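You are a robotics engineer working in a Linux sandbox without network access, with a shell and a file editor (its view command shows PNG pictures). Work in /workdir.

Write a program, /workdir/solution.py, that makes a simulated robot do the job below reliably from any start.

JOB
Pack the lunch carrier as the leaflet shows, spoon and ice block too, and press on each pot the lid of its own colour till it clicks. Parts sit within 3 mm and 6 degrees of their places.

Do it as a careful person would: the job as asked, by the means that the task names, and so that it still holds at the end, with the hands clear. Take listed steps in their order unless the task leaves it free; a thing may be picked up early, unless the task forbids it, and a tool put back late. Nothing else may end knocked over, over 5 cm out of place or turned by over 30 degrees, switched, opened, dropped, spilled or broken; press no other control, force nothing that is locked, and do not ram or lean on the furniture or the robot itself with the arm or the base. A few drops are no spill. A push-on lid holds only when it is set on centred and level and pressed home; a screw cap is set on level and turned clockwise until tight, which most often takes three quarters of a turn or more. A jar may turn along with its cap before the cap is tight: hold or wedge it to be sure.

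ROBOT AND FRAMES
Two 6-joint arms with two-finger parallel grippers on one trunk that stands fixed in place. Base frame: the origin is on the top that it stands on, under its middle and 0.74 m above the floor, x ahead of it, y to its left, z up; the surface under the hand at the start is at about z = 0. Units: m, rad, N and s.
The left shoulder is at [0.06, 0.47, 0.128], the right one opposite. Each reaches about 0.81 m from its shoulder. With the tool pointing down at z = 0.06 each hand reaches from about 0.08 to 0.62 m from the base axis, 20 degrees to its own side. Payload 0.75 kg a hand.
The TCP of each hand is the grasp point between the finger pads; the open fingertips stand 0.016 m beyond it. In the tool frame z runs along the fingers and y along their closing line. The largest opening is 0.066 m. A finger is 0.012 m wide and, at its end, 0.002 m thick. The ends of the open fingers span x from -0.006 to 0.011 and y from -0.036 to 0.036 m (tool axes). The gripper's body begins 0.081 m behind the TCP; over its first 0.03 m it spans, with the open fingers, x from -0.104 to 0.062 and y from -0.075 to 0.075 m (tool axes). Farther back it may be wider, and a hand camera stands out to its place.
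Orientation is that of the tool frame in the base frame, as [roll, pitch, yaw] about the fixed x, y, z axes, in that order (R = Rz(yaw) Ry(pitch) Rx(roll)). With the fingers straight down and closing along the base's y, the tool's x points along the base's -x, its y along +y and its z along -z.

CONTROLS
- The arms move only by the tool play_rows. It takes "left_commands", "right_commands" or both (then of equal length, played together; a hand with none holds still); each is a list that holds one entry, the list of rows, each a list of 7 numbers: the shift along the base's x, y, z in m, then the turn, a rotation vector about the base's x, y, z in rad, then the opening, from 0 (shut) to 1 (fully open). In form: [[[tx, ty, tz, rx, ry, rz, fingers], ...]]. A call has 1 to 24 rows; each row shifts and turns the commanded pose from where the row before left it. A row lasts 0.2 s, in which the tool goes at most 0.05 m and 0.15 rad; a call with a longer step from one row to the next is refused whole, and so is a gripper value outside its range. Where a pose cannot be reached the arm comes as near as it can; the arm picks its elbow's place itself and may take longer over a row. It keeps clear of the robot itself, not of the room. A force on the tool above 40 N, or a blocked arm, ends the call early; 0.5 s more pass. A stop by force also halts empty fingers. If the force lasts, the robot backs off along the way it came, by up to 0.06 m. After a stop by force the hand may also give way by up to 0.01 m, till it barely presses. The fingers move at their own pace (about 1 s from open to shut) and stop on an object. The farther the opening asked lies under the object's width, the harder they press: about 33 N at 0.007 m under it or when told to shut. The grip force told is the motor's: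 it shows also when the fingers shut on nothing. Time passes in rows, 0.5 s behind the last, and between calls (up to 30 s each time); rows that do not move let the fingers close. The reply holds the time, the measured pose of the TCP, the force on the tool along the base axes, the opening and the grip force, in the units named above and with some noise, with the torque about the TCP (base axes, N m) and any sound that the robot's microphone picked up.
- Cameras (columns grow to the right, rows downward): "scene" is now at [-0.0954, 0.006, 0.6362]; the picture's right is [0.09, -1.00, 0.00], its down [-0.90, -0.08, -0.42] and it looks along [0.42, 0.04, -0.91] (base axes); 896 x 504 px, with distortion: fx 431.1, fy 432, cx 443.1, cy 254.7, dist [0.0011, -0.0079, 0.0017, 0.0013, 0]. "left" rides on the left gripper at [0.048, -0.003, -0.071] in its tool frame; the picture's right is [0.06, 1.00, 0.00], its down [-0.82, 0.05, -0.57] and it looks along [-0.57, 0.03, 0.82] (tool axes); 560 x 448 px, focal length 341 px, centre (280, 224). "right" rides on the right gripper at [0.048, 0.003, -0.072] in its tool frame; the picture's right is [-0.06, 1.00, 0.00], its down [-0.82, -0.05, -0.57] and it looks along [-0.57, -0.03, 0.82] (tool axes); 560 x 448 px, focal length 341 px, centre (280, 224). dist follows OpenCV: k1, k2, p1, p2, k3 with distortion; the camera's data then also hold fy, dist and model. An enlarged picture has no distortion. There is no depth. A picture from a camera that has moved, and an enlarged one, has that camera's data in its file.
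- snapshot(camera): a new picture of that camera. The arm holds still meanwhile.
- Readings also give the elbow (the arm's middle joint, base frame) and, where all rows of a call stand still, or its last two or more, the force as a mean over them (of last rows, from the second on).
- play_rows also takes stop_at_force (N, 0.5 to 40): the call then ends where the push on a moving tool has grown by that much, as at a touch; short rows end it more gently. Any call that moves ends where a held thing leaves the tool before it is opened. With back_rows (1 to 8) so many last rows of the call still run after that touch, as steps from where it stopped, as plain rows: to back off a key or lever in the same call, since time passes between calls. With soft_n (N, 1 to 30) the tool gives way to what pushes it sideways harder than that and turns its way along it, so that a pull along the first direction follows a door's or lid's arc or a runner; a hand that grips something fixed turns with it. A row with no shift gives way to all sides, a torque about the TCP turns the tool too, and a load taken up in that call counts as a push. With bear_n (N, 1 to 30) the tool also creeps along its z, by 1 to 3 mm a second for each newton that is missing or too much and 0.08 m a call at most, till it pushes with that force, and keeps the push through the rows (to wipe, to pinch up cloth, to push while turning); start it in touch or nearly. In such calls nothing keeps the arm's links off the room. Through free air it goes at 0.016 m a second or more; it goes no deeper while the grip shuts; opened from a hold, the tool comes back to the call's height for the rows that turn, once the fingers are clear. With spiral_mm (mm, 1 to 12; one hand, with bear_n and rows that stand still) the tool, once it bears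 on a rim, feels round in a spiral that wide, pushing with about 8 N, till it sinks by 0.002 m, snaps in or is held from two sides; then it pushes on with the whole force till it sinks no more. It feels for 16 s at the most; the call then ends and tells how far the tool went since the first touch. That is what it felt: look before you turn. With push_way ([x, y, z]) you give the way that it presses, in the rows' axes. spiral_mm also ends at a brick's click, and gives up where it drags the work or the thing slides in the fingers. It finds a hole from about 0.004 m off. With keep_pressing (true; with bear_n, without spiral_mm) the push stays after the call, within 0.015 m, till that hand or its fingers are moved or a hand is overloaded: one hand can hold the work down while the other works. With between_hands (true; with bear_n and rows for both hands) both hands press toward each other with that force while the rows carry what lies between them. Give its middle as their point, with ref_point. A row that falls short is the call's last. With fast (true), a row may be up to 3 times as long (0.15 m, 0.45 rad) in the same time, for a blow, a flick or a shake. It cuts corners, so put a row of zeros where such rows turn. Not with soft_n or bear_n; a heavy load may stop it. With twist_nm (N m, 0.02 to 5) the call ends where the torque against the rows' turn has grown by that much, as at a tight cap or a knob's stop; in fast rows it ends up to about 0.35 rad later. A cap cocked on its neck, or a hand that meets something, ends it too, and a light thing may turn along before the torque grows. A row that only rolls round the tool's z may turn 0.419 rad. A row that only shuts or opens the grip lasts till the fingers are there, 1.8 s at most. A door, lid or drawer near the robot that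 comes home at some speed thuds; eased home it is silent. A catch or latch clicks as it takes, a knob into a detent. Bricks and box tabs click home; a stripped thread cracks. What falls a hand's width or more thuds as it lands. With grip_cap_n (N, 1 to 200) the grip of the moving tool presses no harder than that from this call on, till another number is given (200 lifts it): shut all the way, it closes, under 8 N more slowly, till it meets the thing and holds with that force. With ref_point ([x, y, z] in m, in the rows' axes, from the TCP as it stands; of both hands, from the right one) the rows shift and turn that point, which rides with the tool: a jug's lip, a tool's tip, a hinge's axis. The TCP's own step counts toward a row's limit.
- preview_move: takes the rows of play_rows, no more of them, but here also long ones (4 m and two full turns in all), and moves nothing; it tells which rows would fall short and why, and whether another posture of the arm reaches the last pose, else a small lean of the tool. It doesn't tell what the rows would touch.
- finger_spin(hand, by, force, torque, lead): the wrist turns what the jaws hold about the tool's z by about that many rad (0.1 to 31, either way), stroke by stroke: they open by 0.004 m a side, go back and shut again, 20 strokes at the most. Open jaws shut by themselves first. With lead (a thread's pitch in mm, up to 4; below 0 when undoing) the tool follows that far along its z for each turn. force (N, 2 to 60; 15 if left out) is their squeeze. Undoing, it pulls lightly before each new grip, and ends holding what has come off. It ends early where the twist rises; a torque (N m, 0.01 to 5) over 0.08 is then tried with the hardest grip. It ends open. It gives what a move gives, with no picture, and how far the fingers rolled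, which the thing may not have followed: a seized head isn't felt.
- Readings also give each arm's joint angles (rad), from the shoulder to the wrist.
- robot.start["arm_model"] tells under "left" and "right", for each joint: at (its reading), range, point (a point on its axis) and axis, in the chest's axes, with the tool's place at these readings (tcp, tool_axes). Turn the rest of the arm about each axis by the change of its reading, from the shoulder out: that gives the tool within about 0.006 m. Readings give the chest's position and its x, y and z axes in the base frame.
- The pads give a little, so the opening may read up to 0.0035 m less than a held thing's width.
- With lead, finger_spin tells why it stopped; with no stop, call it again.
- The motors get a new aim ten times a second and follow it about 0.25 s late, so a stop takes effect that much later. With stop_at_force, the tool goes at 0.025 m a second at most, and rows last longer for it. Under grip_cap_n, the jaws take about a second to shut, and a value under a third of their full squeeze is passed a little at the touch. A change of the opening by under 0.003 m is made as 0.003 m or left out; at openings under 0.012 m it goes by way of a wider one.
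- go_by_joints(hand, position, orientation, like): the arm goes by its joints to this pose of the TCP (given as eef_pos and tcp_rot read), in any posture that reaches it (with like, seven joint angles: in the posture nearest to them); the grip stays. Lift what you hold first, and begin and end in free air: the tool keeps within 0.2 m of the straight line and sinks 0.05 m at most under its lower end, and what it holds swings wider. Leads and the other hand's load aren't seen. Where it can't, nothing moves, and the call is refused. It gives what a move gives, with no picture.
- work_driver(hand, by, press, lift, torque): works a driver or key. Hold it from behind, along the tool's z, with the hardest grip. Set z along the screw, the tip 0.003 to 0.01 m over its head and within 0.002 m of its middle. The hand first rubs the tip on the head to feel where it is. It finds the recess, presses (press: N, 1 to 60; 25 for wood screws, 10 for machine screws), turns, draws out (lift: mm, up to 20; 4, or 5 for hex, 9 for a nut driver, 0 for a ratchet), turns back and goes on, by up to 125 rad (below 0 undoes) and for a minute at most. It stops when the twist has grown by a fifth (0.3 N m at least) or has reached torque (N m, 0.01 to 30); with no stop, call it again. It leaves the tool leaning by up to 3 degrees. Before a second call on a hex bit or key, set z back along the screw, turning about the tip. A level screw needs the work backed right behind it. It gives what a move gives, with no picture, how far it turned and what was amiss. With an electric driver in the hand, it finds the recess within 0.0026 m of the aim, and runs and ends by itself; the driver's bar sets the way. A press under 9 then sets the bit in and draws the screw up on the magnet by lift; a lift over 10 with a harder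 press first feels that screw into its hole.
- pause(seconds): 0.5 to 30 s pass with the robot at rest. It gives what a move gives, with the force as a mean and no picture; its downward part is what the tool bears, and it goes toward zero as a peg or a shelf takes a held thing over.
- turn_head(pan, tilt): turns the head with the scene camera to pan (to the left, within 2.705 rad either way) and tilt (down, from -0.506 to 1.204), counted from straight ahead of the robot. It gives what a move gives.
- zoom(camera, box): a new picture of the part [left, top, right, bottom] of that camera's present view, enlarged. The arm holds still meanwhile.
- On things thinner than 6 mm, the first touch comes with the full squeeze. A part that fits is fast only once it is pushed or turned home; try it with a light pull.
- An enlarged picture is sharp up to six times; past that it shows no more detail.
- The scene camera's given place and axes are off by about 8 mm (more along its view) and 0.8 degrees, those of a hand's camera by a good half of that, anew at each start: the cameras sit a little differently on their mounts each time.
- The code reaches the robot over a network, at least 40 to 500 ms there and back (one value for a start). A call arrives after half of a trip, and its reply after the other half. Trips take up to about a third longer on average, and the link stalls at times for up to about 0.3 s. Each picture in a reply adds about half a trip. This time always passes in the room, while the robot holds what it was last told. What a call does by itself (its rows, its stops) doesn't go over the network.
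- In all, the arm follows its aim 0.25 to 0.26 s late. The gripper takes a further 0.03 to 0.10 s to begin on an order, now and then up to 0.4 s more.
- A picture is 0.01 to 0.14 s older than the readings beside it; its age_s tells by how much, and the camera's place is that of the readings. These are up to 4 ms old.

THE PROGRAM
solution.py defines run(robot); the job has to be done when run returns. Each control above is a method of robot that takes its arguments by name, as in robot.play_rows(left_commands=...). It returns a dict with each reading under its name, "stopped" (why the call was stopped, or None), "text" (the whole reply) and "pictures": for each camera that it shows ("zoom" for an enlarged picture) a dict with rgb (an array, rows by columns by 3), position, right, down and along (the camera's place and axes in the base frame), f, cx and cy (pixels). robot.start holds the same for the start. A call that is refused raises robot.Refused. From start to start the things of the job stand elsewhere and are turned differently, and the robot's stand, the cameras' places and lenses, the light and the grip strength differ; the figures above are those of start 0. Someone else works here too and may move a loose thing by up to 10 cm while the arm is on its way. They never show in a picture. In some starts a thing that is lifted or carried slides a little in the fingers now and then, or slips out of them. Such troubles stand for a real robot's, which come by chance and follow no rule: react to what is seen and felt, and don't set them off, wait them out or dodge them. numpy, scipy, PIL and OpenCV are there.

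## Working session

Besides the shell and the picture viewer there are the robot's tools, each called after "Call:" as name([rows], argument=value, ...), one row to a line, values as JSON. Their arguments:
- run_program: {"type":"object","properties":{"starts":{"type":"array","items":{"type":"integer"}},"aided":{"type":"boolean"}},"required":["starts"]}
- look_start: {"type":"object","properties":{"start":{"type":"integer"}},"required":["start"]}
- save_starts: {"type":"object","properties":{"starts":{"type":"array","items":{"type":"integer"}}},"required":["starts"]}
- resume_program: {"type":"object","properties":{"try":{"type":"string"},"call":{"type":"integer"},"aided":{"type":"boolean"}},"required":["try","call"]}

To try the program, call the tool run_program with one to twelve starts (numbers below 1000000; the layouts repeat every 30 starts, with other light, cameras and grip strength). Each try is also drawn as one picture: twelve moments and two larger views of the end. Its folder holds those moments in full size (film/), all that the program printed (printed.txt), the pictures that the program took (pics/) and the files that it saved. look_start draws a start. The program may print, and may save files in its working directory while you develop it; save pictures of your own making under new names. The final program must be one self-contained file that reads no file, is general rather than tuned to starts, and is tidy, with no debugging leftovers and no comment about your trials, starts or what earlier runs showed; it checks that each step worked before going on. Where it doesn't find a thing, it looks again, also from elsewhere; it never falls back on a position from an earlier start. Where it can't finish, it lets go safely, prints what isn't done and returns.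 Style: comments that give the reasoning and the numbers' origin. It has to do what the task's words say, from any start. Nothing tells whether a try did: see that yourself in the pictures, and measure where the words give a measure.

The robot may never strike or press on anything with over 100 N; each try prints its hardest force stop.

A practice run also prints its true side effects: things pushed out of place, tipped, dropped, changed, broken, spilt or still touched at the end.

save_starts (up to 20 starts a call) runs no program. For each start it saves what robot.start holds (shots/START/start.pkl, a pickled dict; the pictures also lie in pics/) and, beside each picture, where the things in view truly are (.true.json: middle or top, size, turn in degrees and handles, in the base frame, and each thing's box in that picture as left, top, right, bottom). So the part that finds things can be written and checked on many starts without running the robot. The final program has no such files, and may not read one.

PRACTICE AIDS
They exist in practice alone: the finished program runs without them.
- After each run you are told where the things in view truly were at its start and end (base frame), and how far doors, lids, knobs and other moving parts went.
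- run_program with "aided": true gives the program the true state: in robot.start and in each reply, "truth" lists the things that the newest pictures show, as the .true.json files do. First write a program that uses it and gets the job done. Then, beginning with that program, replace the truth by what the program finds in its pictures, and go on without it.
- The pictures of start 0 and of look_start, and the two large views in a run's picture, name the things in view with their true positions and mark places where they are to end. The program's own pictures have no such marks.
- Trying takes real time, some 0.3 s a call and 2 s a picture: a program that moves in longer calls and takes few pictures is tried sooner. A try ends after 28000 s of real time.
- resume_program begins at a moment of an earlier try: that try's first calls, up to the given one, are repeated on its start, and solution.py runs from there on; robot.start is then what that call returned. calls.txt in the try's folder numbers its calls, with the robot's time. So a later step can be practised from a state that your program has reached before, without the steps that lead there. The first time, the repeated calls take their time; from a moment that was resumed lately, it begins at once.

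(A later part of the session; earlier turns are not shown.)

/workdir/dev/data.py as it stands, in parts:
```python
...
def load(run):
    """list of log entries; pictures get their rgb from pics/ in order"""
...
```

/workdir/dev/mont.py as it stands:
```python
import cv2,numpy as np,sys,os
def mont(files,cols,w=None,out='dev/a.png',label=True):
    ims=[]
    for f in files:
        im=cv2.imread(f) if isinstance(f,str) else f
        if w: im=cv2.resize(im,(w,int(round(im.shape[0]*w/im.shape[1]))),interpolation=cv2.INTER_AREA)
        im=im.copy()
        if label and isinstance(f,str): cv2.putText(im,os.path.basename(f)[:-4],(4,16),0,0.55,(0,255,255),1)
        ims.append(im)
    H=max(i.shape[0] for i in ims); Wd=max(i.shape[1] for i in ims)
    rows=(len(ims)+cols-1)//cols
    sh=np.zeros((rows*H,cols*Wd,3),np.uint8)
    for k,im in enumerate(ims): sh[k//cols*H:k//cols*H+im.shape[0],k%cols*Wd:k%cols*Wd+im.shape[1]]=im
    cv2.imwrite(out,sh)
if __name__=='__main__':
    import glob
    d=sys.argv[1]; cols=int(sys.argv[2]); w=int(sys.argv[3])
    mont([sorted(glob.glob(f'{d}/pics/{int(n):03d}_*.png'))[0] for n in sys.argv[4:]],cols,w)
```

```bash
cd /workdir; sed -n 258,402p runs/010_start4/dev.txt | grep -v "mv " | cut -c1-150; cat runs/010_start4/printed.txt
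```

```text
[197] MOVE yellow lid right 0.6 -8 [0.224 0.093 0.045]
[200]   fit yellow lid pic48 0.99 n165 d [ 1.6 -4.  -0.4] [-2  0 64]
[203]   fit yellow lid pic49 0.99 n218 d [ 0.2 -0.4 -0.1] [-2  0  1]
[205] picked yellow lid 0.0551 [ 0.3  0.5  0.6 -1.4 -1.6  0.4]
[208]   fit held yellow lid pic50 0.77 n163 d [ 0.  -0.3  0. ] [-3 -1  1]
[208]   fit carrier pic50 0.65 n155 d [-0.4 -0.9 -0.3] [ 2  1 -8]
[210]   fit held yellow lid pic51 0.89 n185 d [-0.  -0.3  0. ] [ 9 -1  3]
[210]   fit carrier pic51 0.61 n142 d [ 0.2 -0.1  0. ] [-1 -1  1]
[216] hover [-0.   0.1  0.3  0.2 -2.6  0.7]
[217]   TEXT stopped in row 3 (right hand): the force on the tool changed by as much as was asked; the commanded pose now lies on the row's line, as f
[217] down [ -0.   -0.5 -11.5  -2.8  -2.3   1.7] [-2.5 -7.4 -1.9]
[219]   fit held yellow lid pic52 0.77 n159 d [-0.2 -1.6  0.8] [43  3  7]
[219]   fit carrier pic52 0.57 n99 d [ 0.1 -0.4 -0.4] [ 0  2 -7]
[221] hover [ 0.5 -0.2 -3.2  4.2 -0.3  1.3]
[222]   TEXT stopped in row 3 (right hand): the force on the tool changed by as much as was asked; the commanded pose now lies on the row's line, as f
[222] down [ 0.  -0.8 -8.1  1.8 -3.   1.2] [ 3.9 12.2  4.3]
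[224]   fit held yellow lid pic53 0.73 n157 d [-0.3 -0.7  0.4] [27  7 11]
[224]   fit carrier pic53 0.60 n102 d [-0.3  0.2 -0.1] [2 1 4]
[231] hover [-2.2  0.6 -4.4 -8.  -1.6  5. ]
[232]   TEXT stopped in row 3 (right hand): the force on the tool changed by as much as was asked; the commanded pose now lies on the row's line, as f
[232] down [ -2.5   0.4 -12.6  -8.6   2.5   4.2] [-3.2 -9.2 -2.5]
[234]   fit held yellow lid pic54 0.63 n141 d [-0.1 -2.1  1.3] [74  5  5]
[234]   fit carrier pic54 0.54 n89 d [ 0.2 -0.  -0.6] [ 2  2 -1]
[234]   fit carrier pic54 0.54 n110 d [ 2.  -3.5 -0.5] [0 4 1]
[234] TROUBLE the carrier is not where it was
[239]   fit carrier pic55 0.70 n209 d [-0.1 -0.1 -0.3] [0 0 2]
[239] survey 0 True []
[241]   fit held yellow lid pic56 0.97 n207 d [ 0.5  4.6 -3.2] [-137   -6  -24]
[243]   TEXT stopped in row 7 (right hand): the force on the tool changed by as much as was asked; the commanded pose now lies on the row's line, as f
[246]   fit yellow lid pic57 0.97 n154 d [-3.  -3.6  0.3] [-1  1  6]
[246] MOVE yellow lid right 0.64 -8 [0.224 0.094 0.045]
[250]   fit yellow lid pic58 1.00 n160 d [-0.  -0.1  0.2] [-1  0  0]
[253]   fit yellow lid pic59 0.98 n215 d [ 0.  -0.1  0. ] [-1  0 -1]
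[255] picked yellow lid 0.0551 [ 1.4  1.   1.2  0.9 -2.6 -7.2]
[258]   fit held yellow lid pic60 0.75 n151 d [ 0.  -0.2 -0.2] [ 1  0 -1]
[258]   fit carrier pic60 0.64 n155 d [-0.2 -0.4 -0.3] [ 2 -1 -9]
[260]   fit held yellow lid pic61 0.95 n192 d [-0.   0.  -0.1] [-1  1  1]
[260]   fit carrier pic61 0.68 n149 d [ 0.2  0.5 -0.1] [1 1 3]
[262] hover [ 0.2  0.  -3.  -4.5 -1.9 -2.4]
[263]   TEXT stopped in row 6 (right hand): the force on the tool changed by as much as was asked; the commanded pose now lies on the row's line, as f
[263] down [  0.2   0.9  -1.3 -11.1   3.9   0.1] [-0.4 -4.8  0. ]
[264] press -0.1 [0.6 0.9 1.5] 0.0551 0
[265] press 0.2 [1.  3.1 5.8] 0.0551 0
[266] press 0.6 [-2.  -3.4  8.4] 0.0551 0
[267] press 0.6 [-0.2  0.1 11.1] 0.0551 0
[268] press 0.9 [-0.3  0.5 13.8] 0.0551 0
[269]   TEXT heard: snap
[269] press 1.7 [-0.3 -3.6 16.9] 0.0551 1
[273]   fit carrier pic62 0.52 n189 d [ 0.   0.4 -0.1] [ 2 -1  8]
[273]   fit carrier pic62 0.56 n203 d [ 0.   0.6 -0.2] [ 2 -2 12]
[273]   fit packed yellow lid pic62 0.79 n135 d [-1.6 -3.5  1.5] [ 97 -11 -13]
[273] packed yellow lid [ -1.6  -3.5   1.5  96.9 -10.9 -12.8]
[273] TROUBLE the yellow lid does not sit in its place
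[277]   fit carrier pic63 0.65 n178 d [-0.1 -0.4 -0. ] [ 0  1 -6]
[277] survey 0 True ['yellow lid']
[281] survey 0 True ['yellow lid']
[283] survey 0.5 True ['yellow lid']
[285] survey -0.5 True ['yellow lid']
[291] survey 0 True ['yellow lid']
[291] TROUBLE the yellow lid was not found
[295]   fit carrier pic68 0.60 n180 d [-0.  0. -0.] [ 0  1 -2]
[295] survey 0 True ['yellow lid']
[299] survey 0 True ['yellow lid']
[301] survey 0.5 True ['yellow lid']
[303] survey -0.5 True ['yellow lid']
[309] survey 0 True ['yellow lid']
[309] MOVE red lid right 0.17 0 [0.216 0.015 0.045]
[313]   fit red lid pic73 0.99 n161 d [ 1.3 -1.5  0.5] [ -1  -1 104]
[316]   fit red lid pic74 0.99 n232 d [ 0.2 -0.3  0. ] [ 0  0 -1]
[319] picked red lid 0.0551 [-0.6  0.2 -0.4 -0.7 -2.9  8.3]
[322]   fit held red lid pic75 0.78 n166 d [-0.1 -0.   0.8] [ 1 -3 -1]
[322]   fit carrier pic75 0.56 n194 d [-0.3  0.2 -0.5] [ 0 -1  4]
[324]   fit held red lid pic76 0.80 n171 d [-0.7 -0.   0.4] [ -2 -26  -3]
[324]   fit carrier pic76 0.41 n119 d [ 0.2  0.2 -0.2] [-1 -1  1]
[324]   fit carrier pic76 0.40 n117 d [ 0.2  0.2 -0.2] [-1 -1  2]
[324] TROUBLE the carrier is not where it was
the carrier is not where it was
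the yellow lid does not sit in its place
the yellow lid was not found
the carrier is not where it was
the carrier is not where it was
the carrier is not where it was
the carrier is not where it was
Not done: yellow lid, red lid
real 694 cpu 24 pics 124
```

```bash
cd /workdir; sed -n 258,312p runs/010_start4/dev.txt | grep "mv " | cut -c1-150; python dev/show.py 010_start4 3 560 51 52 54 62 75 76
```

```text
[198]   mv r n13 dq [  3  17   7   3 -22  -6] miss [-1.5  1.5 -5.8] [-3  2  7] F [1. 6. 1.] 
[199]   mv r n3 dq [ 2 19  5  6 -1 -2] miss [-1.3 -2.7 -6.4] [-24   3   1] F [0.2 0.1 1.8] 
[201]   mv r n8 dq [ 1 -1 -1  5  6 -4] miss [-1.  -1.   0.2] [-5  3  3] F [ 0.1 -3.8  0.5] 
[202]   mv r n2 dq [ 3  1 -2 -7  6  6] miss [-0.1 -0.7 -0.1] [-5 -4  2] F [0.7 1.1 1.6] 
[204]   mv r n4 dq [ 1  2 -2 -3  4  0] miss [-0.1 -0.  -0.1] [-3 -2  3] F [0.7 1.5 2.6] 
[206]   mv r n10 dq [-1 -3  2  3  2 -2] miss [-0.2 -1.1  0.3] [-1  3  0] F [-0.1  1.4 -3.1] 
[207]   mv r n15 dq [ -3 -10   8   3  -1  -3] miss [ 0.9 -1.3  3.3] [4 2 0] F [ -3.6 -12.1  -2.8] 
[209]   mv r n1 dq [ -1 -19   2   0   7   3] miss [ 0.3 -1.2 10.5] [ 9 -2 -3] F [ 3.7 10.4  1.1] 
[211]   mv r n2 dq [ 3 -4 20 -3 -4  1] miss [-2.1 -2.2 -3.8] [-12   0   2] F [ 0.3  3.  -0.1] 
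[212]   mv r n2 dq [ 0 -2 -4  3 14 -2] miss [-1.4 -1.5  2.4] [-6  5  3] F [ 4.7 14.5  1.8] 
[213]   mv r n1 dq [ -2  -3   6  -1 -14  -3] miss [ 1.8  1.1 -0.1] [ 9 -5  1] F [-1.  -2.1 -2. ] 
[214]   mv r n1 dq [-1 -1  1 -1  5 -2] miss [ 0.7 -1.3  0.4] [-5  0  1] F [ 0.9  3.1 -1.1] 
[215]   mv r n1 dq [ -1   1 -11   3   2  -1] miss [0.4 1.8 3.2] [9 0 0] F [-0.2  0.4 -2.4] 
[216]   mv r n1 dq [ 1 -1  4 -2 -4  0] miss [-0.   0.1 -0.7] [ 0 -3  1] F [-1.5 -3.  -2.6] 
[217]   mv r n5 dq [  1   2  44  -3 -44  -2] miss [ -0.   -0.5 -14.5] [-3 -2  2] F [-2.5 -7.4 -1.9] stopped in row 3 (right hand): the force on the to
[218]   mv r n2 dq [ 1  2 -6  3  8  5] miss [-1.3 -0.1  0.8] [-2  5 -3] F [-1.4 -5.8 -2.5] 
[220]   mv r n2 dq [ -2  21 -37   6  22   7] miss [ 0.5  1.  -1.1] [-4  8 -8] F [ -3.6 -12.1  -2.2] 
[221]   mv r n1 dq [ -1  -9  19   1 -14  -2] miss [ 0.5 -0.2 -0.2] [4 0 1] F [ -4.5 -11.   -2.1] 
[222]   mv r n3 dq [  0 -15  67  -2 -54  -2] miss [  0.   -0.8 -11.1] [ 2 -3  1] F [ 3.9 12.2  4.3] stopped in row 3 (right hand): the force on the to
[223]   mv r n2 dq [  0   4 -14   2  14  -1] miss [-0.7 -0.4  2. ] [-3  3  2] F [-2.5 -7.8 -2.9] 
[225]   mv r n2 dq [  2  51 -82   4  44   0] miss [-1.7  1.8 -5.6] [-12   7   3] F [ -3.2 -10.4  -1.8] 
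[226]   mv r n2 dq [ -3 -36  70   1 -36  -3] miss [ 1.2 -1.7  0.3] [2 1 0] F [-0.7 -3.3  1. ] 
[227]   mv r n1 dq [ -2 -19  13  -1  -6   2] miss [ 1.4 -0.3  7. ] [10 -4 -4] F [2.5 9.4 3.6] 
[228]   mv r n1 dq [  0 -25  31  -3 -18   0] miss [ 0.7 -0.   5.6] [11 -6  0] F [ 1.2  3.4 -1.9] 
[229]   mv r n1 dq [  0   3 -17  -2   8   0] miss [0.5 0.7 3.6] [ 5 -3  0] F [ 3.7 12.5  0.7] 
[230]   mv r n2 dq [ -2  12 -38   4  18   0] miss [0.9 1.6 4.4] [ 9  1 -1] F [-2.2 -7.  -2.5] 
[231]   mv r n1 dq [ 5  8  2 -4 -3  0] miss [-2.2  0.6 -5.4] [-8 -2  5] F [0.2 0.5 1.1] 
[232]   mv r n3 dq [  4  -1  53   0 -44   0] miss [ -2.5   0.4 -15.6] [-9  3  4] F [-3.2 -9.2 -2.5] stopped in row 3 (right hand): the force on the to
[233]   mv r n2 dq [ -2  29 -54   1  36   2] miss [ 0.4 -1.4 -1.2] [-11   5  -3] F [-1.6 -4.5  0.7] 
[235]   mv r n1 dq [  0  18 -52   1  31   0] miss [0.5 1.6 5.4] [3 0 0] F [ 0.3  0.  -0.8] 
```

View /workdir/dev/a.png

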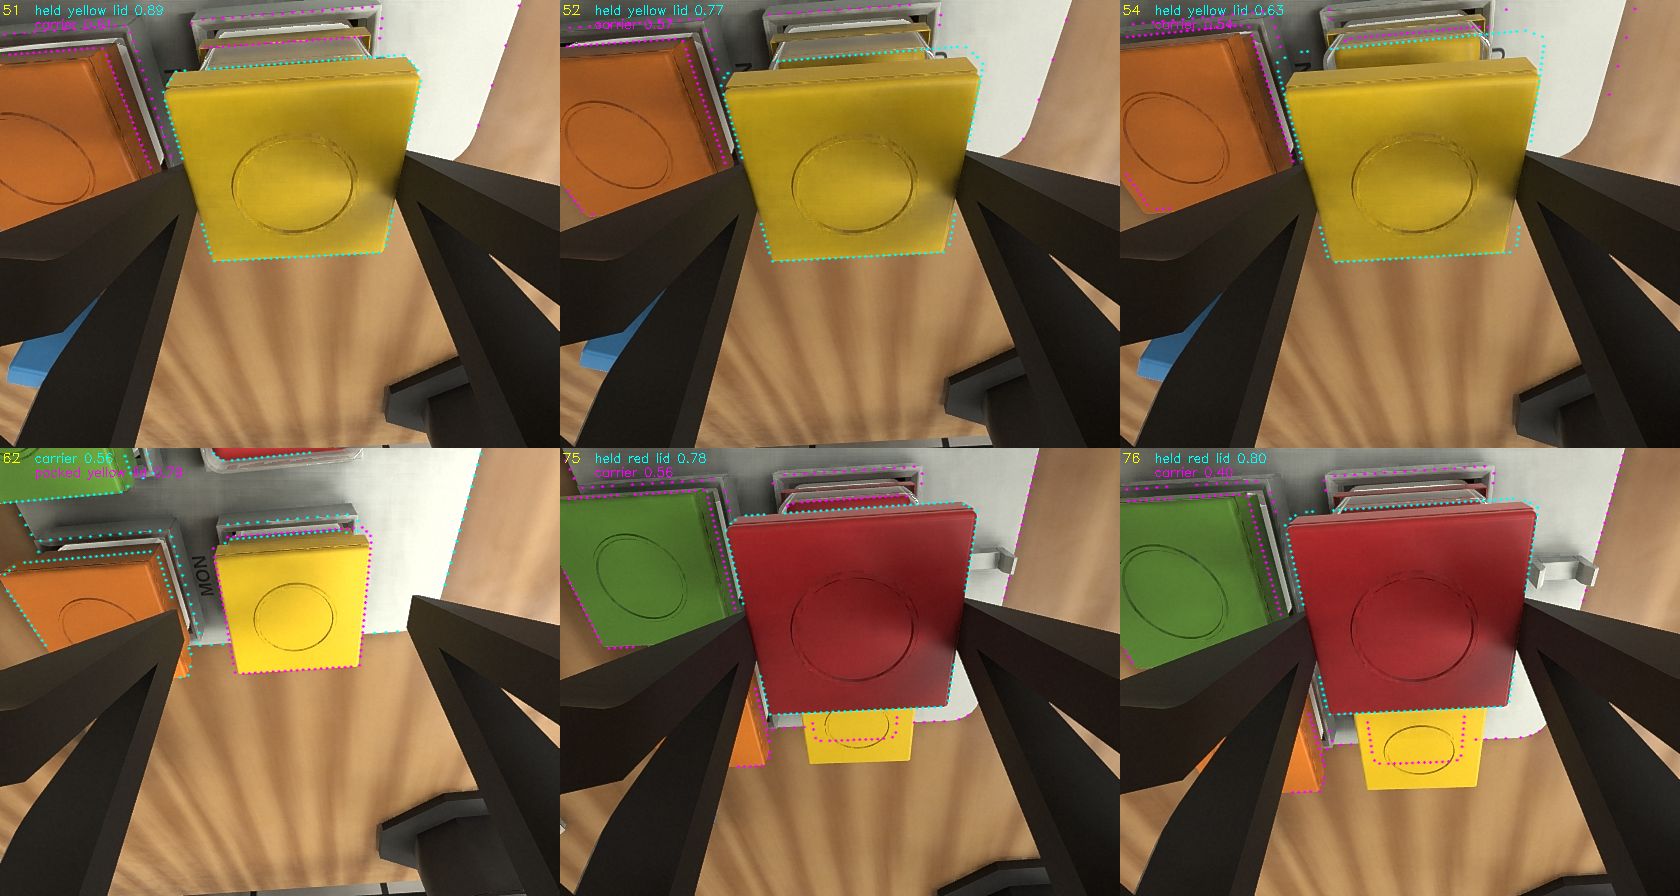

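```bash
cd /workdir; grep -n "TROUBLE\|MOVE\|\] packed\|down\|held thing\|heard" runs/010_start1/dev.txt | grep -v " mv "| cut -c1-130 | head -90; ls runs/010_start1/pics | head -8; head -5 runs/010_start1/calls.txt | cut -c1-200
```

```text
9:[5] MOVE orange pot right 0.56 8 [ 0.4   -0.033  0.01 ]
41:[32] down [ 0.1  0.1  1.  -4.8  3.6 -2.3] [0.6 0.7 0.3]
45:[35] packed orange pot [ 0.5  0.4 -0.5 -0.  -0.3 -1.6]
46:[35] MOVE green pot left 0.01 0 [ 0.12 -0.03  0.  ]
75:[61] MOVE green pot right 0.25 0 [ 0.399 -0.12   0.01 ]
97:[80] down [ 0.9 -0.1  0.8  1.9  6.8 -5.5] [-1.4 -0.2  0.4]
101:[83] packed green pot [-0.7 -0.4 -0.5 -1.8  0.2 11.4]
102:[83] MOVE purple pot left 0.02 0 [ 0.12 -0.03  0.  ]
119:[98] MOVE purple pot right 0.26 0 [ 0.388 -0.199  0.01 ]
142:[118] down [ 0.8  0.8  0.9 -2.   5.2  0.5] [-1.1 -0.8  0.7]
146:[121] packed purple pot [ 1.3 -0.8 -0.2 -0.9 -0.   2.8]
147:[121] MOVE yellow pot left 0.59 -8 [ 0.332 -0.029  0.01 ]
173:[141] down [ 1.7  0.8 -0.9 12.6 -3.2 -5.8] [ 0.7 -0.8  2.2]
178:[144] packed yellow pot [-0.6  0.7 -0.2  2.5 -0.1  2. ]
179:[144] MOVE red pot left 0.12 0 [ 0.12 -0.03  0.  ]
199:[165] MOVE red pot right 0.25 0 [ 0.32  -0.111  0.01 ]
208:[176]   TEXT stopped in row 11 (right hand): the held thing left the tool; the commanded pose is now the measured one
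210:[176] TROUBLE stopped in row 11 (right hand): the held thing left the tool; the commanded pose is now the measured one
214:[181] MOVE red pot right 0.27 0 [ 0.321 -0.11   0.01 ]
234:[197] down [ 1.4  0.8 -0.5 -3.7 -5.6  4.7] [-0.7 -2.1 -0.8]
238:[200] packed red pot [-0.7 -0.7 -0.5 -1.8  0.1 -2.3]
239:[200] MOVE orange lid right 0.76 8 [ 0.412 -0.042  0.045]
258:[216] down [ 0.4 -0.8 -0.6 -7.8 13.5  0.1] [-0.6 -0.4  4.8]
267:[225]   TEXT heard: snap
272:[229] packed orange lid [ 2.4 -0.  -0.6 -9.8 41.4  2.3]
273:[229] MOVE green lid right 0.22 0 [ 0.399 -0.12   0.045]
294:[245] down [ 0.3 -0.7 -0.4 -4.   1.4  0.5] [2.7 2.5 4.5]
299:[250]   TEXT heard: snap
304:[254] packed green lid [ -0.3  -0.2   0.  -34.   -7.5 -12. ]
305:[254] MOVE purple lid right 0.83 8 [ 0.388 -0.2    0.045]
325:[269] down [ 0.5 -2.  -7.  -3.1 -6.2 -3.8] [ 0.   0.6 -0.5]
334:[274] down [ 1.5 -0.  -9.1 -3.2 -1.2 -0.4] [-0.6  0.  -0.9]
343:[279] down [ 0.2  0.2 -9.  -3.7 -2.8 -3.3] [ 0.8 -0.6  2.4]
352:[284] down [ 3.1  0.8 -9.1 -2.9 -7.7 -6.2] [-5. -3. -1.]
353:[284] TROUBLE the purple lid does not go in
365:[295] MOVE purple lid right 0.22 0 [ 0.388 -0.201  0.045]
391:[316] down [ -1.   -2.2  -1.4 -10.7  11.5   4.1] [0.6 0.2 4. ]
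398:[323]   TEXT heard: snap
403:[327] packed purple lid [-0.6  1.3  2.1  3.  -6.3  0.8]
404:[327] MOVE yellow lid right 0.18 0 [ 0.332 -0.029  0.045]
427:[344] down [ 1.3 -0.6 -0.8 -9.5  1.7  2.1] [-1.4 -1.8 -1. ]
436:[353]   TEXT heard: snap
442:[357] packed yellow lid [-0.1  1.1 -0.5  0.  99.4  3.5]
443:[357] TROUBLE the yellow lid does not sit in its place
455:[374] TROUBLE the yellow lid was not found
468:[392] TROUBLE the yellow lid was not found
481:[410] MOVE red lid right 0.22 0 [ 0.321 -0.109  0.045]
496:[422] TROUBLE the carrier is not where it was
515:[446] MOVE red lid right 0.18 0 [ 0.321 -0.109  0.045]
531:[459] TROUBLE the carrier is not where it was
550:[483] MOVE red lid right 0.18 0 [ 0.321 -0.108  0.045]
566:[496] TROUBLE the carrier is not where it was
585:[520] MOVE pink spoon right 1.05 0 [ 0.256 -0.118  0.018]
613:[546] down [ 0.5 -0.   1.8 -5.8 -1.2 -1. ] [ 0.1 -0.9  0.6]
617:[549] packed pink spoon [  1.3  -0.2  -0.6  -7.  -10.2  -2.1]
618:[549] MOVE blue ice block right 0.04 0 [ 0.31  -0.187  0.01 ]
640:[566] down [ 1.2  0.3 -0.2  2.   3.7 -4.4] [-2.4 -1.3 -2.6]
644:[569] packed blue ice block [ 0.5 -1.   0.4 -1.9  6.1 10.9]
000_left.json
000_left.png
000_right.json
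000_right.png
000_scene.json
000_scene.png
005_scene.json
005_scene.png
1 5.4 s play_rows
2 8.8 s play_rows
3 10.3 s turn_head
4 10.7 s snapshot
5 12.4 s zoom
```

```bash
cd /workdir; sed -n 199,214p runs/010_start1/dev.txt | cut -c1-150;  sed -n 305,353p runs/010_start1/dev.txt | cut -c1-150; python dev/show.py 010_start1 3 500 42-44 66 67 68
```

```text
[165] MOVE red pot right 0.25 0 [ 0.32  -0.111  0.01 ]
[167]   mv l n27 dq [  7  -4  35  -4 -27   7] miss [-1.3  0.8 -8.3] [-5  2  0] F [ 4.1 -0.4  0.3] 
[169]   mv r n26 dq [  9  10 -13  -8   2  13] miss [-1.6  3.5 -0.4] [ 0 -8 -2] F [-2.1 -4.3 -0.3] 
[170]   fit red pot pic41 0.98 n124 d [ 2.1 -1.9 -0.9] [0 0 0]
[171]   mv r n8 dq [ 4  1 -4 -3  8  7] miss [-1.2 -0.3  0.8] [-6 -2 -1] F [-1.2 -5.1  0.5] 
[172]   mv r n1 dq [0 1 1 1 2 1] miss [-0.5 -0.8 -0.7] [-4  2 -1] F [-0.4 -3.8 -0.4] 
[173]   fit red pot pic42 0.98 n173 d [ 0.3 -0.  -0. ] [ 0 -1  1]
[174]   mv r n7 dq [-2  1 -6  1  5 -2] miss [0.7 0.9 1.5] [1 1 0] F [0.1 1.1 1.3] 
[175] picked red pot 0.049 [ 0.6  1.1  1.9  2.6  1.3 -0.4]
[176]   TEXT stopped in row 11 (right hand): the held thing left the tool; the commanded pose is now the measured one
[176]   mv r n10 dq [-1 -9 -1 -4  4 -7] miss [ 1.1 -0.6  4.6] [ 6 -4  7] F [-1.1 -0.9 -0.1] stopped in row 11 (right hand): the held thing left the to
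[176] TROUBLE stopped in row 11 (right hand): the held thing left the tool; the commanded pose is now the measured one
[179]   mv r n27 dq [-10   3  13   2  -6 -10] miss [-1.1 -2.3 -4.7] [ 3 10  0] F [5.1 0.3 1.9] 
[181]   fit carrier pic43 0.69 n216 d [-2.2  0.3 -0.6] [ 0  1 -2]
[181] survey 0 True []
[181] MOVE red pot right 0.27 0 [ 0.321 -0.11   0.01 ]
[254] MOVE purple lid right 0.83 8 [ 0.388 -0.2    0.045]
[255]   mv r n17 dq [-49  14  43  25 -42 -51] miss [ -5.3  -1.7 -14.1] [30 12 -8] F [4.8 0.  0.5] 
[256]   mv r n4 dq [ -6  27   1   6 -15 -15] miss [ 1.4  0.1 -4.5] [ 8 12  5] F [0.5 0.  3.2] 
[257]   fit purple lid pic58 0.91 n150 d [-1.6 -1.6  0.5] [ 0  1 44]
[258]   mv r n8 dq [ 6  0 -6 -2  4  5] miss [1.7 0.4 1.3] [-2 -2  2] F [0.  0.8 1.9] 
[259]   mv r n1 dq [ 4 -1 -1 -1 -3  1] miss [1.  0.3 0.3] [-1 -5  3] F [-0.9 -0.1  2.4] 
[260]   fit purple lid pic59 0.97 n228 d [-0.1  0.   0.3] [0 0 2]
[261]   mv r n4 dq [ 3  1 -7 -3  5  0] miss [ 1.8 -0.3  1.2] [-2 -1  5] F [ 0.7 -0.6  2.5] 
[262] picked purple lid 0.0554 [ 2.  -0.7  1.3 -2.2 -1.3  7.3]
[263]   mv r n10 dq [-4  2 -7 -2  6 -8] miss [ 0.8 -1.   1.4] [0 1 4] F [ 1.  -0.1 -4.6] 
[264]   mv r n15 dq [ -3 -10  -2   9   2  -3] miss [0.1 0.9 4.9] [14 -3 -2] F [-4.6 -3.8 -0.7] 
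[265]   fit held purple lid pic60 0.98 n218 d [-0.   0.  -0.4] [9 4 0]
[265]   fit carrier pic60 0.77 n127 d [ 1.1  0.1 -1. ] [1 0 3]
[266]   mv r n2 dq [-2 -3  6  2 -1 -2] miss [-1.1 -1.1 -0.4] [0 3 0] F [1.9 1.3 2.2] 
[267]   fit held purple lid pic61 0.97 n219 d [0.  0.3 0.3] [-9  0  2]
[267]   fit carrier pic61 0.74 n125 d [ 0.5  0.  -0.1] [-2  0  0]
[268]   mv r n3 dq [ -1 -16  -6   1   9   4] miss [0.6 0.4 8.5] [ 8 -9 -5] F [ 0.2 -0.6  2.3] 
[268] hover [ 0.6  0.4  2.5  7.8 -9.  -4.7]
[269]   TEXT stopped in row 3 (right hand): the force on the tool changed by as much as was asked; the commanded pose now lies on the row's line, as f
[269]   mv r n4 dq [ -2   8  22  -5 -34   1] miss [  0.5  -2.  -10. ] [-3 -6 -4] F [ 0.   0.6 -0.5] stopped in row 3 (right hand): the force on the to
[269] down [ 0.5 -2.  -7.  -3.1 -6.2 -3.8] [ 0.   0.6 -0.5]
[270]   mv r n3 dq [ -1 -11   1   7  -7  -2] miss [0.9 1.7 4.5] [ 15 -10  -2] F [ 0.  -0.4 -4.1] 
[271]   fit held purple lid pic62 0.99 n222 d [-0.  -0.2 -0.2] [ 4  0 -3]
[271]   fit carrier pic62 0.75 n98 d [ 0.8 -0.3 -0.2] [-1 -1  1]
[272]   mv r n2 dq [  1  -3   5   2 -11   2] miss [-0.   1.1 -0.4] [ 6 -6 -2] F [ 5.8  5.  -1.2] 
[273]   mv r n2 dq [ 1  2 -1 -2  1 -1] miss [-0.  -0.  -0.8] [-3  1  2] F [3.7 3.6 0.4] 
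[273] hover [-0.  -0.  -3.8 -2.8  1.1  2.4]
[274]   TEXT stopped in row 6 (right hand): the force on the tool changed by as much as was asked; the commanded pose now lies on the row's line, as f
[274]   mv r n6 dq [ -1  20  12  -3 -31  -2] miss [  1.5  -0.  -12.1] [-3 -1  0] F [-0.6  0.  -0.9] stopped in row 6 (right hand): the force on the to
[274] down [ 1.5 -0.  -9.1 -3.2 -1.2 -0.4] [-0.6  0.  -0.9]
[275]   mv r n2 dq [ -1 -16  -1   1  -9   5] miss [2.3 1.5 6.8] [ 15 -21  -7] F [ 0.   1.1 -3.9] 
[276]   fit held purple lid pic63 0.96 n215 d [-0.  -0.  -0.1] [14  1 -2]
[276]   fit carrier pic63 0.72 n90 d [ 0.9 -0.1 -0.1] [-2 -1  1]
[277]   mv r n1 dq [-2  0  2  5 -5 -6] miss [ 0.3  0.3 -0.7] [6 0 2] F [ 5.9  4.3 -0.8] 
[278]   mv r n3 dq [-2 -2 -1  0 -1 -4] miss [ 1.1 -0.   1.2] [ 3 -4  2] F [-0.4  0.   2. ] 
[278] hover [ 1.1 -0.  -1.8  3.4 -3.7  1.7]
[279]   TEXT stopped in row 4 (right hand): the force on the tool changed by as much as was asked; the commanded pose now lies on the row's line, as f
[279]   mv r n4 dq [  2  16  17  -3 -34   3] miss [  0.2   0.2 -12. ] [-4 -3 -3] F [ 0.8 -0.6  2.4] stopped in row 4 (right hand): the force on the to
[279] down [ 0.2  0.2 -9.  -3.7 -2.8 -3.3] [ 0.8 -0.6  2.4]
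[280]   mv r n2 dq [  1 -17   0   4 -15  -9] miss [2.3 3.2 7.2] [ 23 -24   7] F [ 0.3  0.5 -3.7] 
[281]   fit held purple lid pic64 0.93 n210 d [ 0.  -0.  -0.1] [11  0  1]
[281]   fit carrier pic64 0.71 n85 d [ 0.5  0.1 -0. ] [-2  0  1]
[282]   mv r n1 dq [-1  0  5  2 -9 -4] miss [ 0.4 -0.  -1.6] [ 4 -2  1] F [6.1 4.2 0. ] 
[283]   mv r n3 dq [-2  2 -6  2  4  3] miss [1.1 0.1 0.6] [ 1  2 -6] F [1.1 1.  2.6] 
[283] hover [ 1.1  0.1 -2.4  1.   1.6 -5.9]
[284]   TEXT stopped in row 4 (right hand): the force on the tool changed by as much as was asked; the commanded pose now lies on the row's line, as f
[284]   mv r n4 dq [  0  22   9  -6 -35   6] miss [  3.1   0.8 -12.1] [-3 -8 -6] F [-5. -3. -1.] stopped in row 4 (right hand): the force on the tool 
[284] down [ 3.1  0.8 -9.1 -2.9 -7.7 -6.2] [-5. -3. -1.]
[284] TROUBLE the purple lid does not go in
```

View /workdir/dev/a.png

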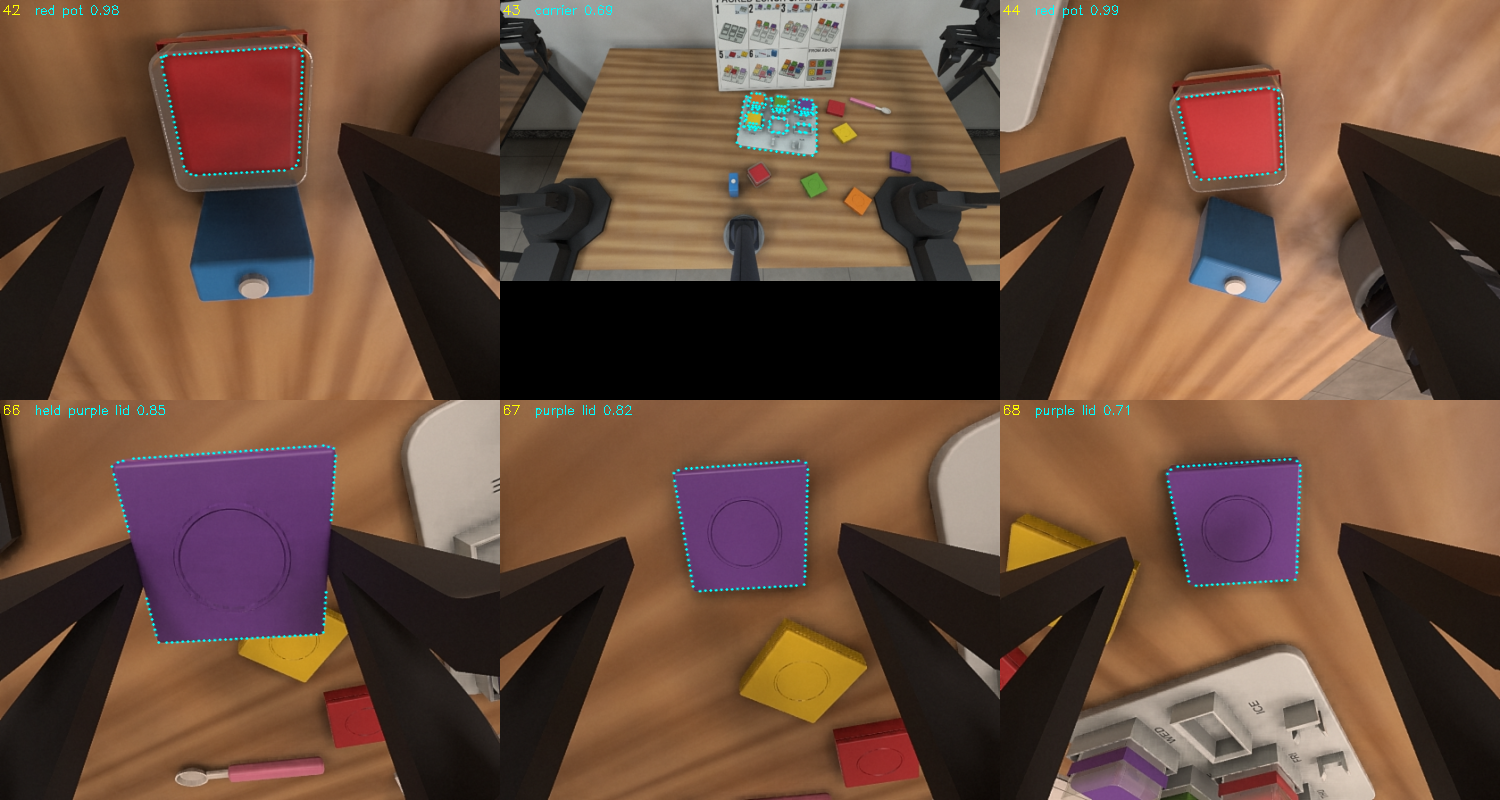

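```bash
cd /workdir; f=$(ls shots/1/pics/*scene*.true.json); python -c "
import json;d=json.load(open('$f'));print(json.dumps(d)[:900])"; cat dev/build.py; cat dev/t_find.py | head -30; nproc; free -g | head -2
```

```text
{"time_s": 0.0, "things": [{"name": "lunch carrier", "centre": [0.352, -0.116, 0.014], "size": [0.25, 0.204, 0.027], "yaw": -99.0, "tilt": 0, "foot_top_z": [0.0, 0.027], "box": [391, 164, 532, 260]}, {"name": "carrot pot", "centre": [0.102, -0.049, 0.022], "size": [0.05, 0.05, 0.044], "yaw": -108.0, "tilt": 0, "foot_top_z": [0.0, 0.044], "box": [426, 320, 465, 364]}, {"name": "pea pot", "centre": [0.328, 0.194, 0.022], "size": [0.05, 0.05, 0.044], "yaw": 123.0, "tilt": 0, "foot_top_z": [0.0, 0.044], "box": [265, 213, 310, 257]}, {"name": "plum pot", "centre": [0.31, 0.278, 0.022], "size": [0.05, 0.05, 0.044], "yaw": 163.0, "tilt": 0, "foot_top_z": [0.0, 0.044], "box": [214, 230, 261, 270]}, {"name": "mango pot", "centre": [0.427, 0.104, 0.022], "size": [0.05, 0.05, 0.044], "yaw": -102.0, "tilt": 0, "foot_top_z": [0.0, 0.044], "box": [321, 168, 356, 203]}, {"name": "beetroot pot", "centre
import glob,sys
def build(dev=True,out='/workdir/solution.py',tail=None):
    src=''.join(open(f).read() for f in sorted(glob.glob('/workdir/src/p*.py')))
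    if not dev: src=''.join(l for l in src.splitlines(True) if '#DEV' not in l)
    if dev: src+='\n\n'+open('/workdir/dev/devtail.py').read()
    if tail: src+='\n\n'+open(tail).read()
    open(out,'w').write(src.rstrip('\n')+'\n')
if __name__=='__main__':
    build('final' not in sys.argv,tail=next((a for a in sys.argv[1:] if a.endswith('.py')),None))
    build(False,'/workdir/dev/sol.py')
import sys; sys.path.insert(0,'/workdir/dev')
import build; build.build(False,'/workdir/dev/sol.py')
from sol import *
import pickle,json,time
COL={'carrot pot':'orange','pea pot':'green','plum pot':'purple','mango pot':'yellow','beetroot pot':'red','ice block':'blue','feeding spoon':'pink'}
def kindof(n): return 'lid' if 'lid' in n else 'pot' if 'pot' in n else 'ice block' if 'ice' in n else 'spoon' if 'spoon' in n else None
def truthT(t):
    T=flat(t['centre'][0],t['centre'][1],np.radians(t['yaw']))
    return T@flat(.0258,0) if 'spoon' in t['name'] else T
ST={}
if __name__=='__main__':
  for s in range(40):
    d=pickle.load(open(f'/workdir/shots/{s}/start.pkl','rb')); tr={t['name']:t for t in json.load(open(f'/workdir/shots/{s}/pics/000_scene.true.json'))['things']}
    v=View('scene',d['pictures']['scene']); cal=Calibration(); t0=time.time(); cam=cal.camera(v)
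    yaws=np.arange(0,np.pi,np.pi/24)
    k,sh=rectangle_search(v,cam,[flat(0,0,y,.012) for y in yaws],(.125,.102),(.016,.016,.016))
    fs=[]
    for y in (yaws[k],yaws[k]+np.pi):
        cal.reset_carrier(flat(sh[0],sh[1],y),.008); rel=lambda x:inv(cal.camera(v,x))@cal.carrier(x)
        fs.append((fit(v,[Member(carrier_shape())],*cal.expect(rel)),y))
    fs.sort(key=lambda f:-f[0].count); f,y=fs[0]; cal.reset_carrier(flat(sh[0],sh[1],y),.008); cal.learn(rel,f)
    e=untwist(inv(truthT(tr['lunch carrier']))@cal.carrier()); cam=cal.camera(v); t1=time.time()
    out=f'{s} car {f.share:.2f}/{fs[1][0].share:.2f} e {e[0]*1e3:.0f} {e[1]*1e3:.0f} {np.degrees(e[5]):.0f} |'
    for n,t in tr.items():
        kind=kindof(n)
        if not kind: continue
        c=COL.get(n,n.split()[0]); res=sorted([guess_pose(v,cam,kind,b) for b in blobs(v,c)],key=lambda r:-r[0]); res=[r for r in res if r[0]>0]
        good=[r for r in res if np.linalg.norm(r[1][:2,3]-truthT(t)[:2,3])<.04]; bad=[r for r in res if not any(r is g for g in good)]
        G=good[0][0] if good else 0; B=bad[0][0] if bad else 0
        ey=np.degrees(wrap(yaw_of(good[0][1])-np.radians(t['yaw']),np.pi/(2 if SYMMETRY[kind]==4 else 1))) if good else 0
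2
               total        used        free      shared  buff/cache   available
Mem:               3           0           3           0           0           3
```

```bash
cd /workdir; python dev/show.py 010_start1 3 560 60 61 62 25 24 23 | tail -1; grep -n "pic2[2-6] " runs/010_start1/dev.txt | cut -c1-140
```

```text
99:[83]   fit carrier pic22 0.90 n452 d [0.2 0.1 0.2] [ 1  0 -1]
100:[83]   fit packed green pot pic22 0.98 n131 d [-0.7  0.  -1.7] [-1  5 13]
105:[86]   fit purple pot pic23 0.62 n80 d [-2.8 -2.8  1.5] [ -1  -1 -23]
106:[86]   fit purple pot pic23 0.75 n150 d [-0.5 -0.2  0. ] [  1   0 -23]
108:[88]   fit purple pot pic24 0.69 n123 d [-0.6  0.1 -0.6] [10  0 -3]
113:[93]   fit held purple pot pic25 0.98 n175 d [-0.3  0.4 -3.4] [10 -2  1]
118:[98]   fit purple pot pic26 0.98 n130 d [ 1.5  4.8 -1.2] [ 3 -1  9]
```

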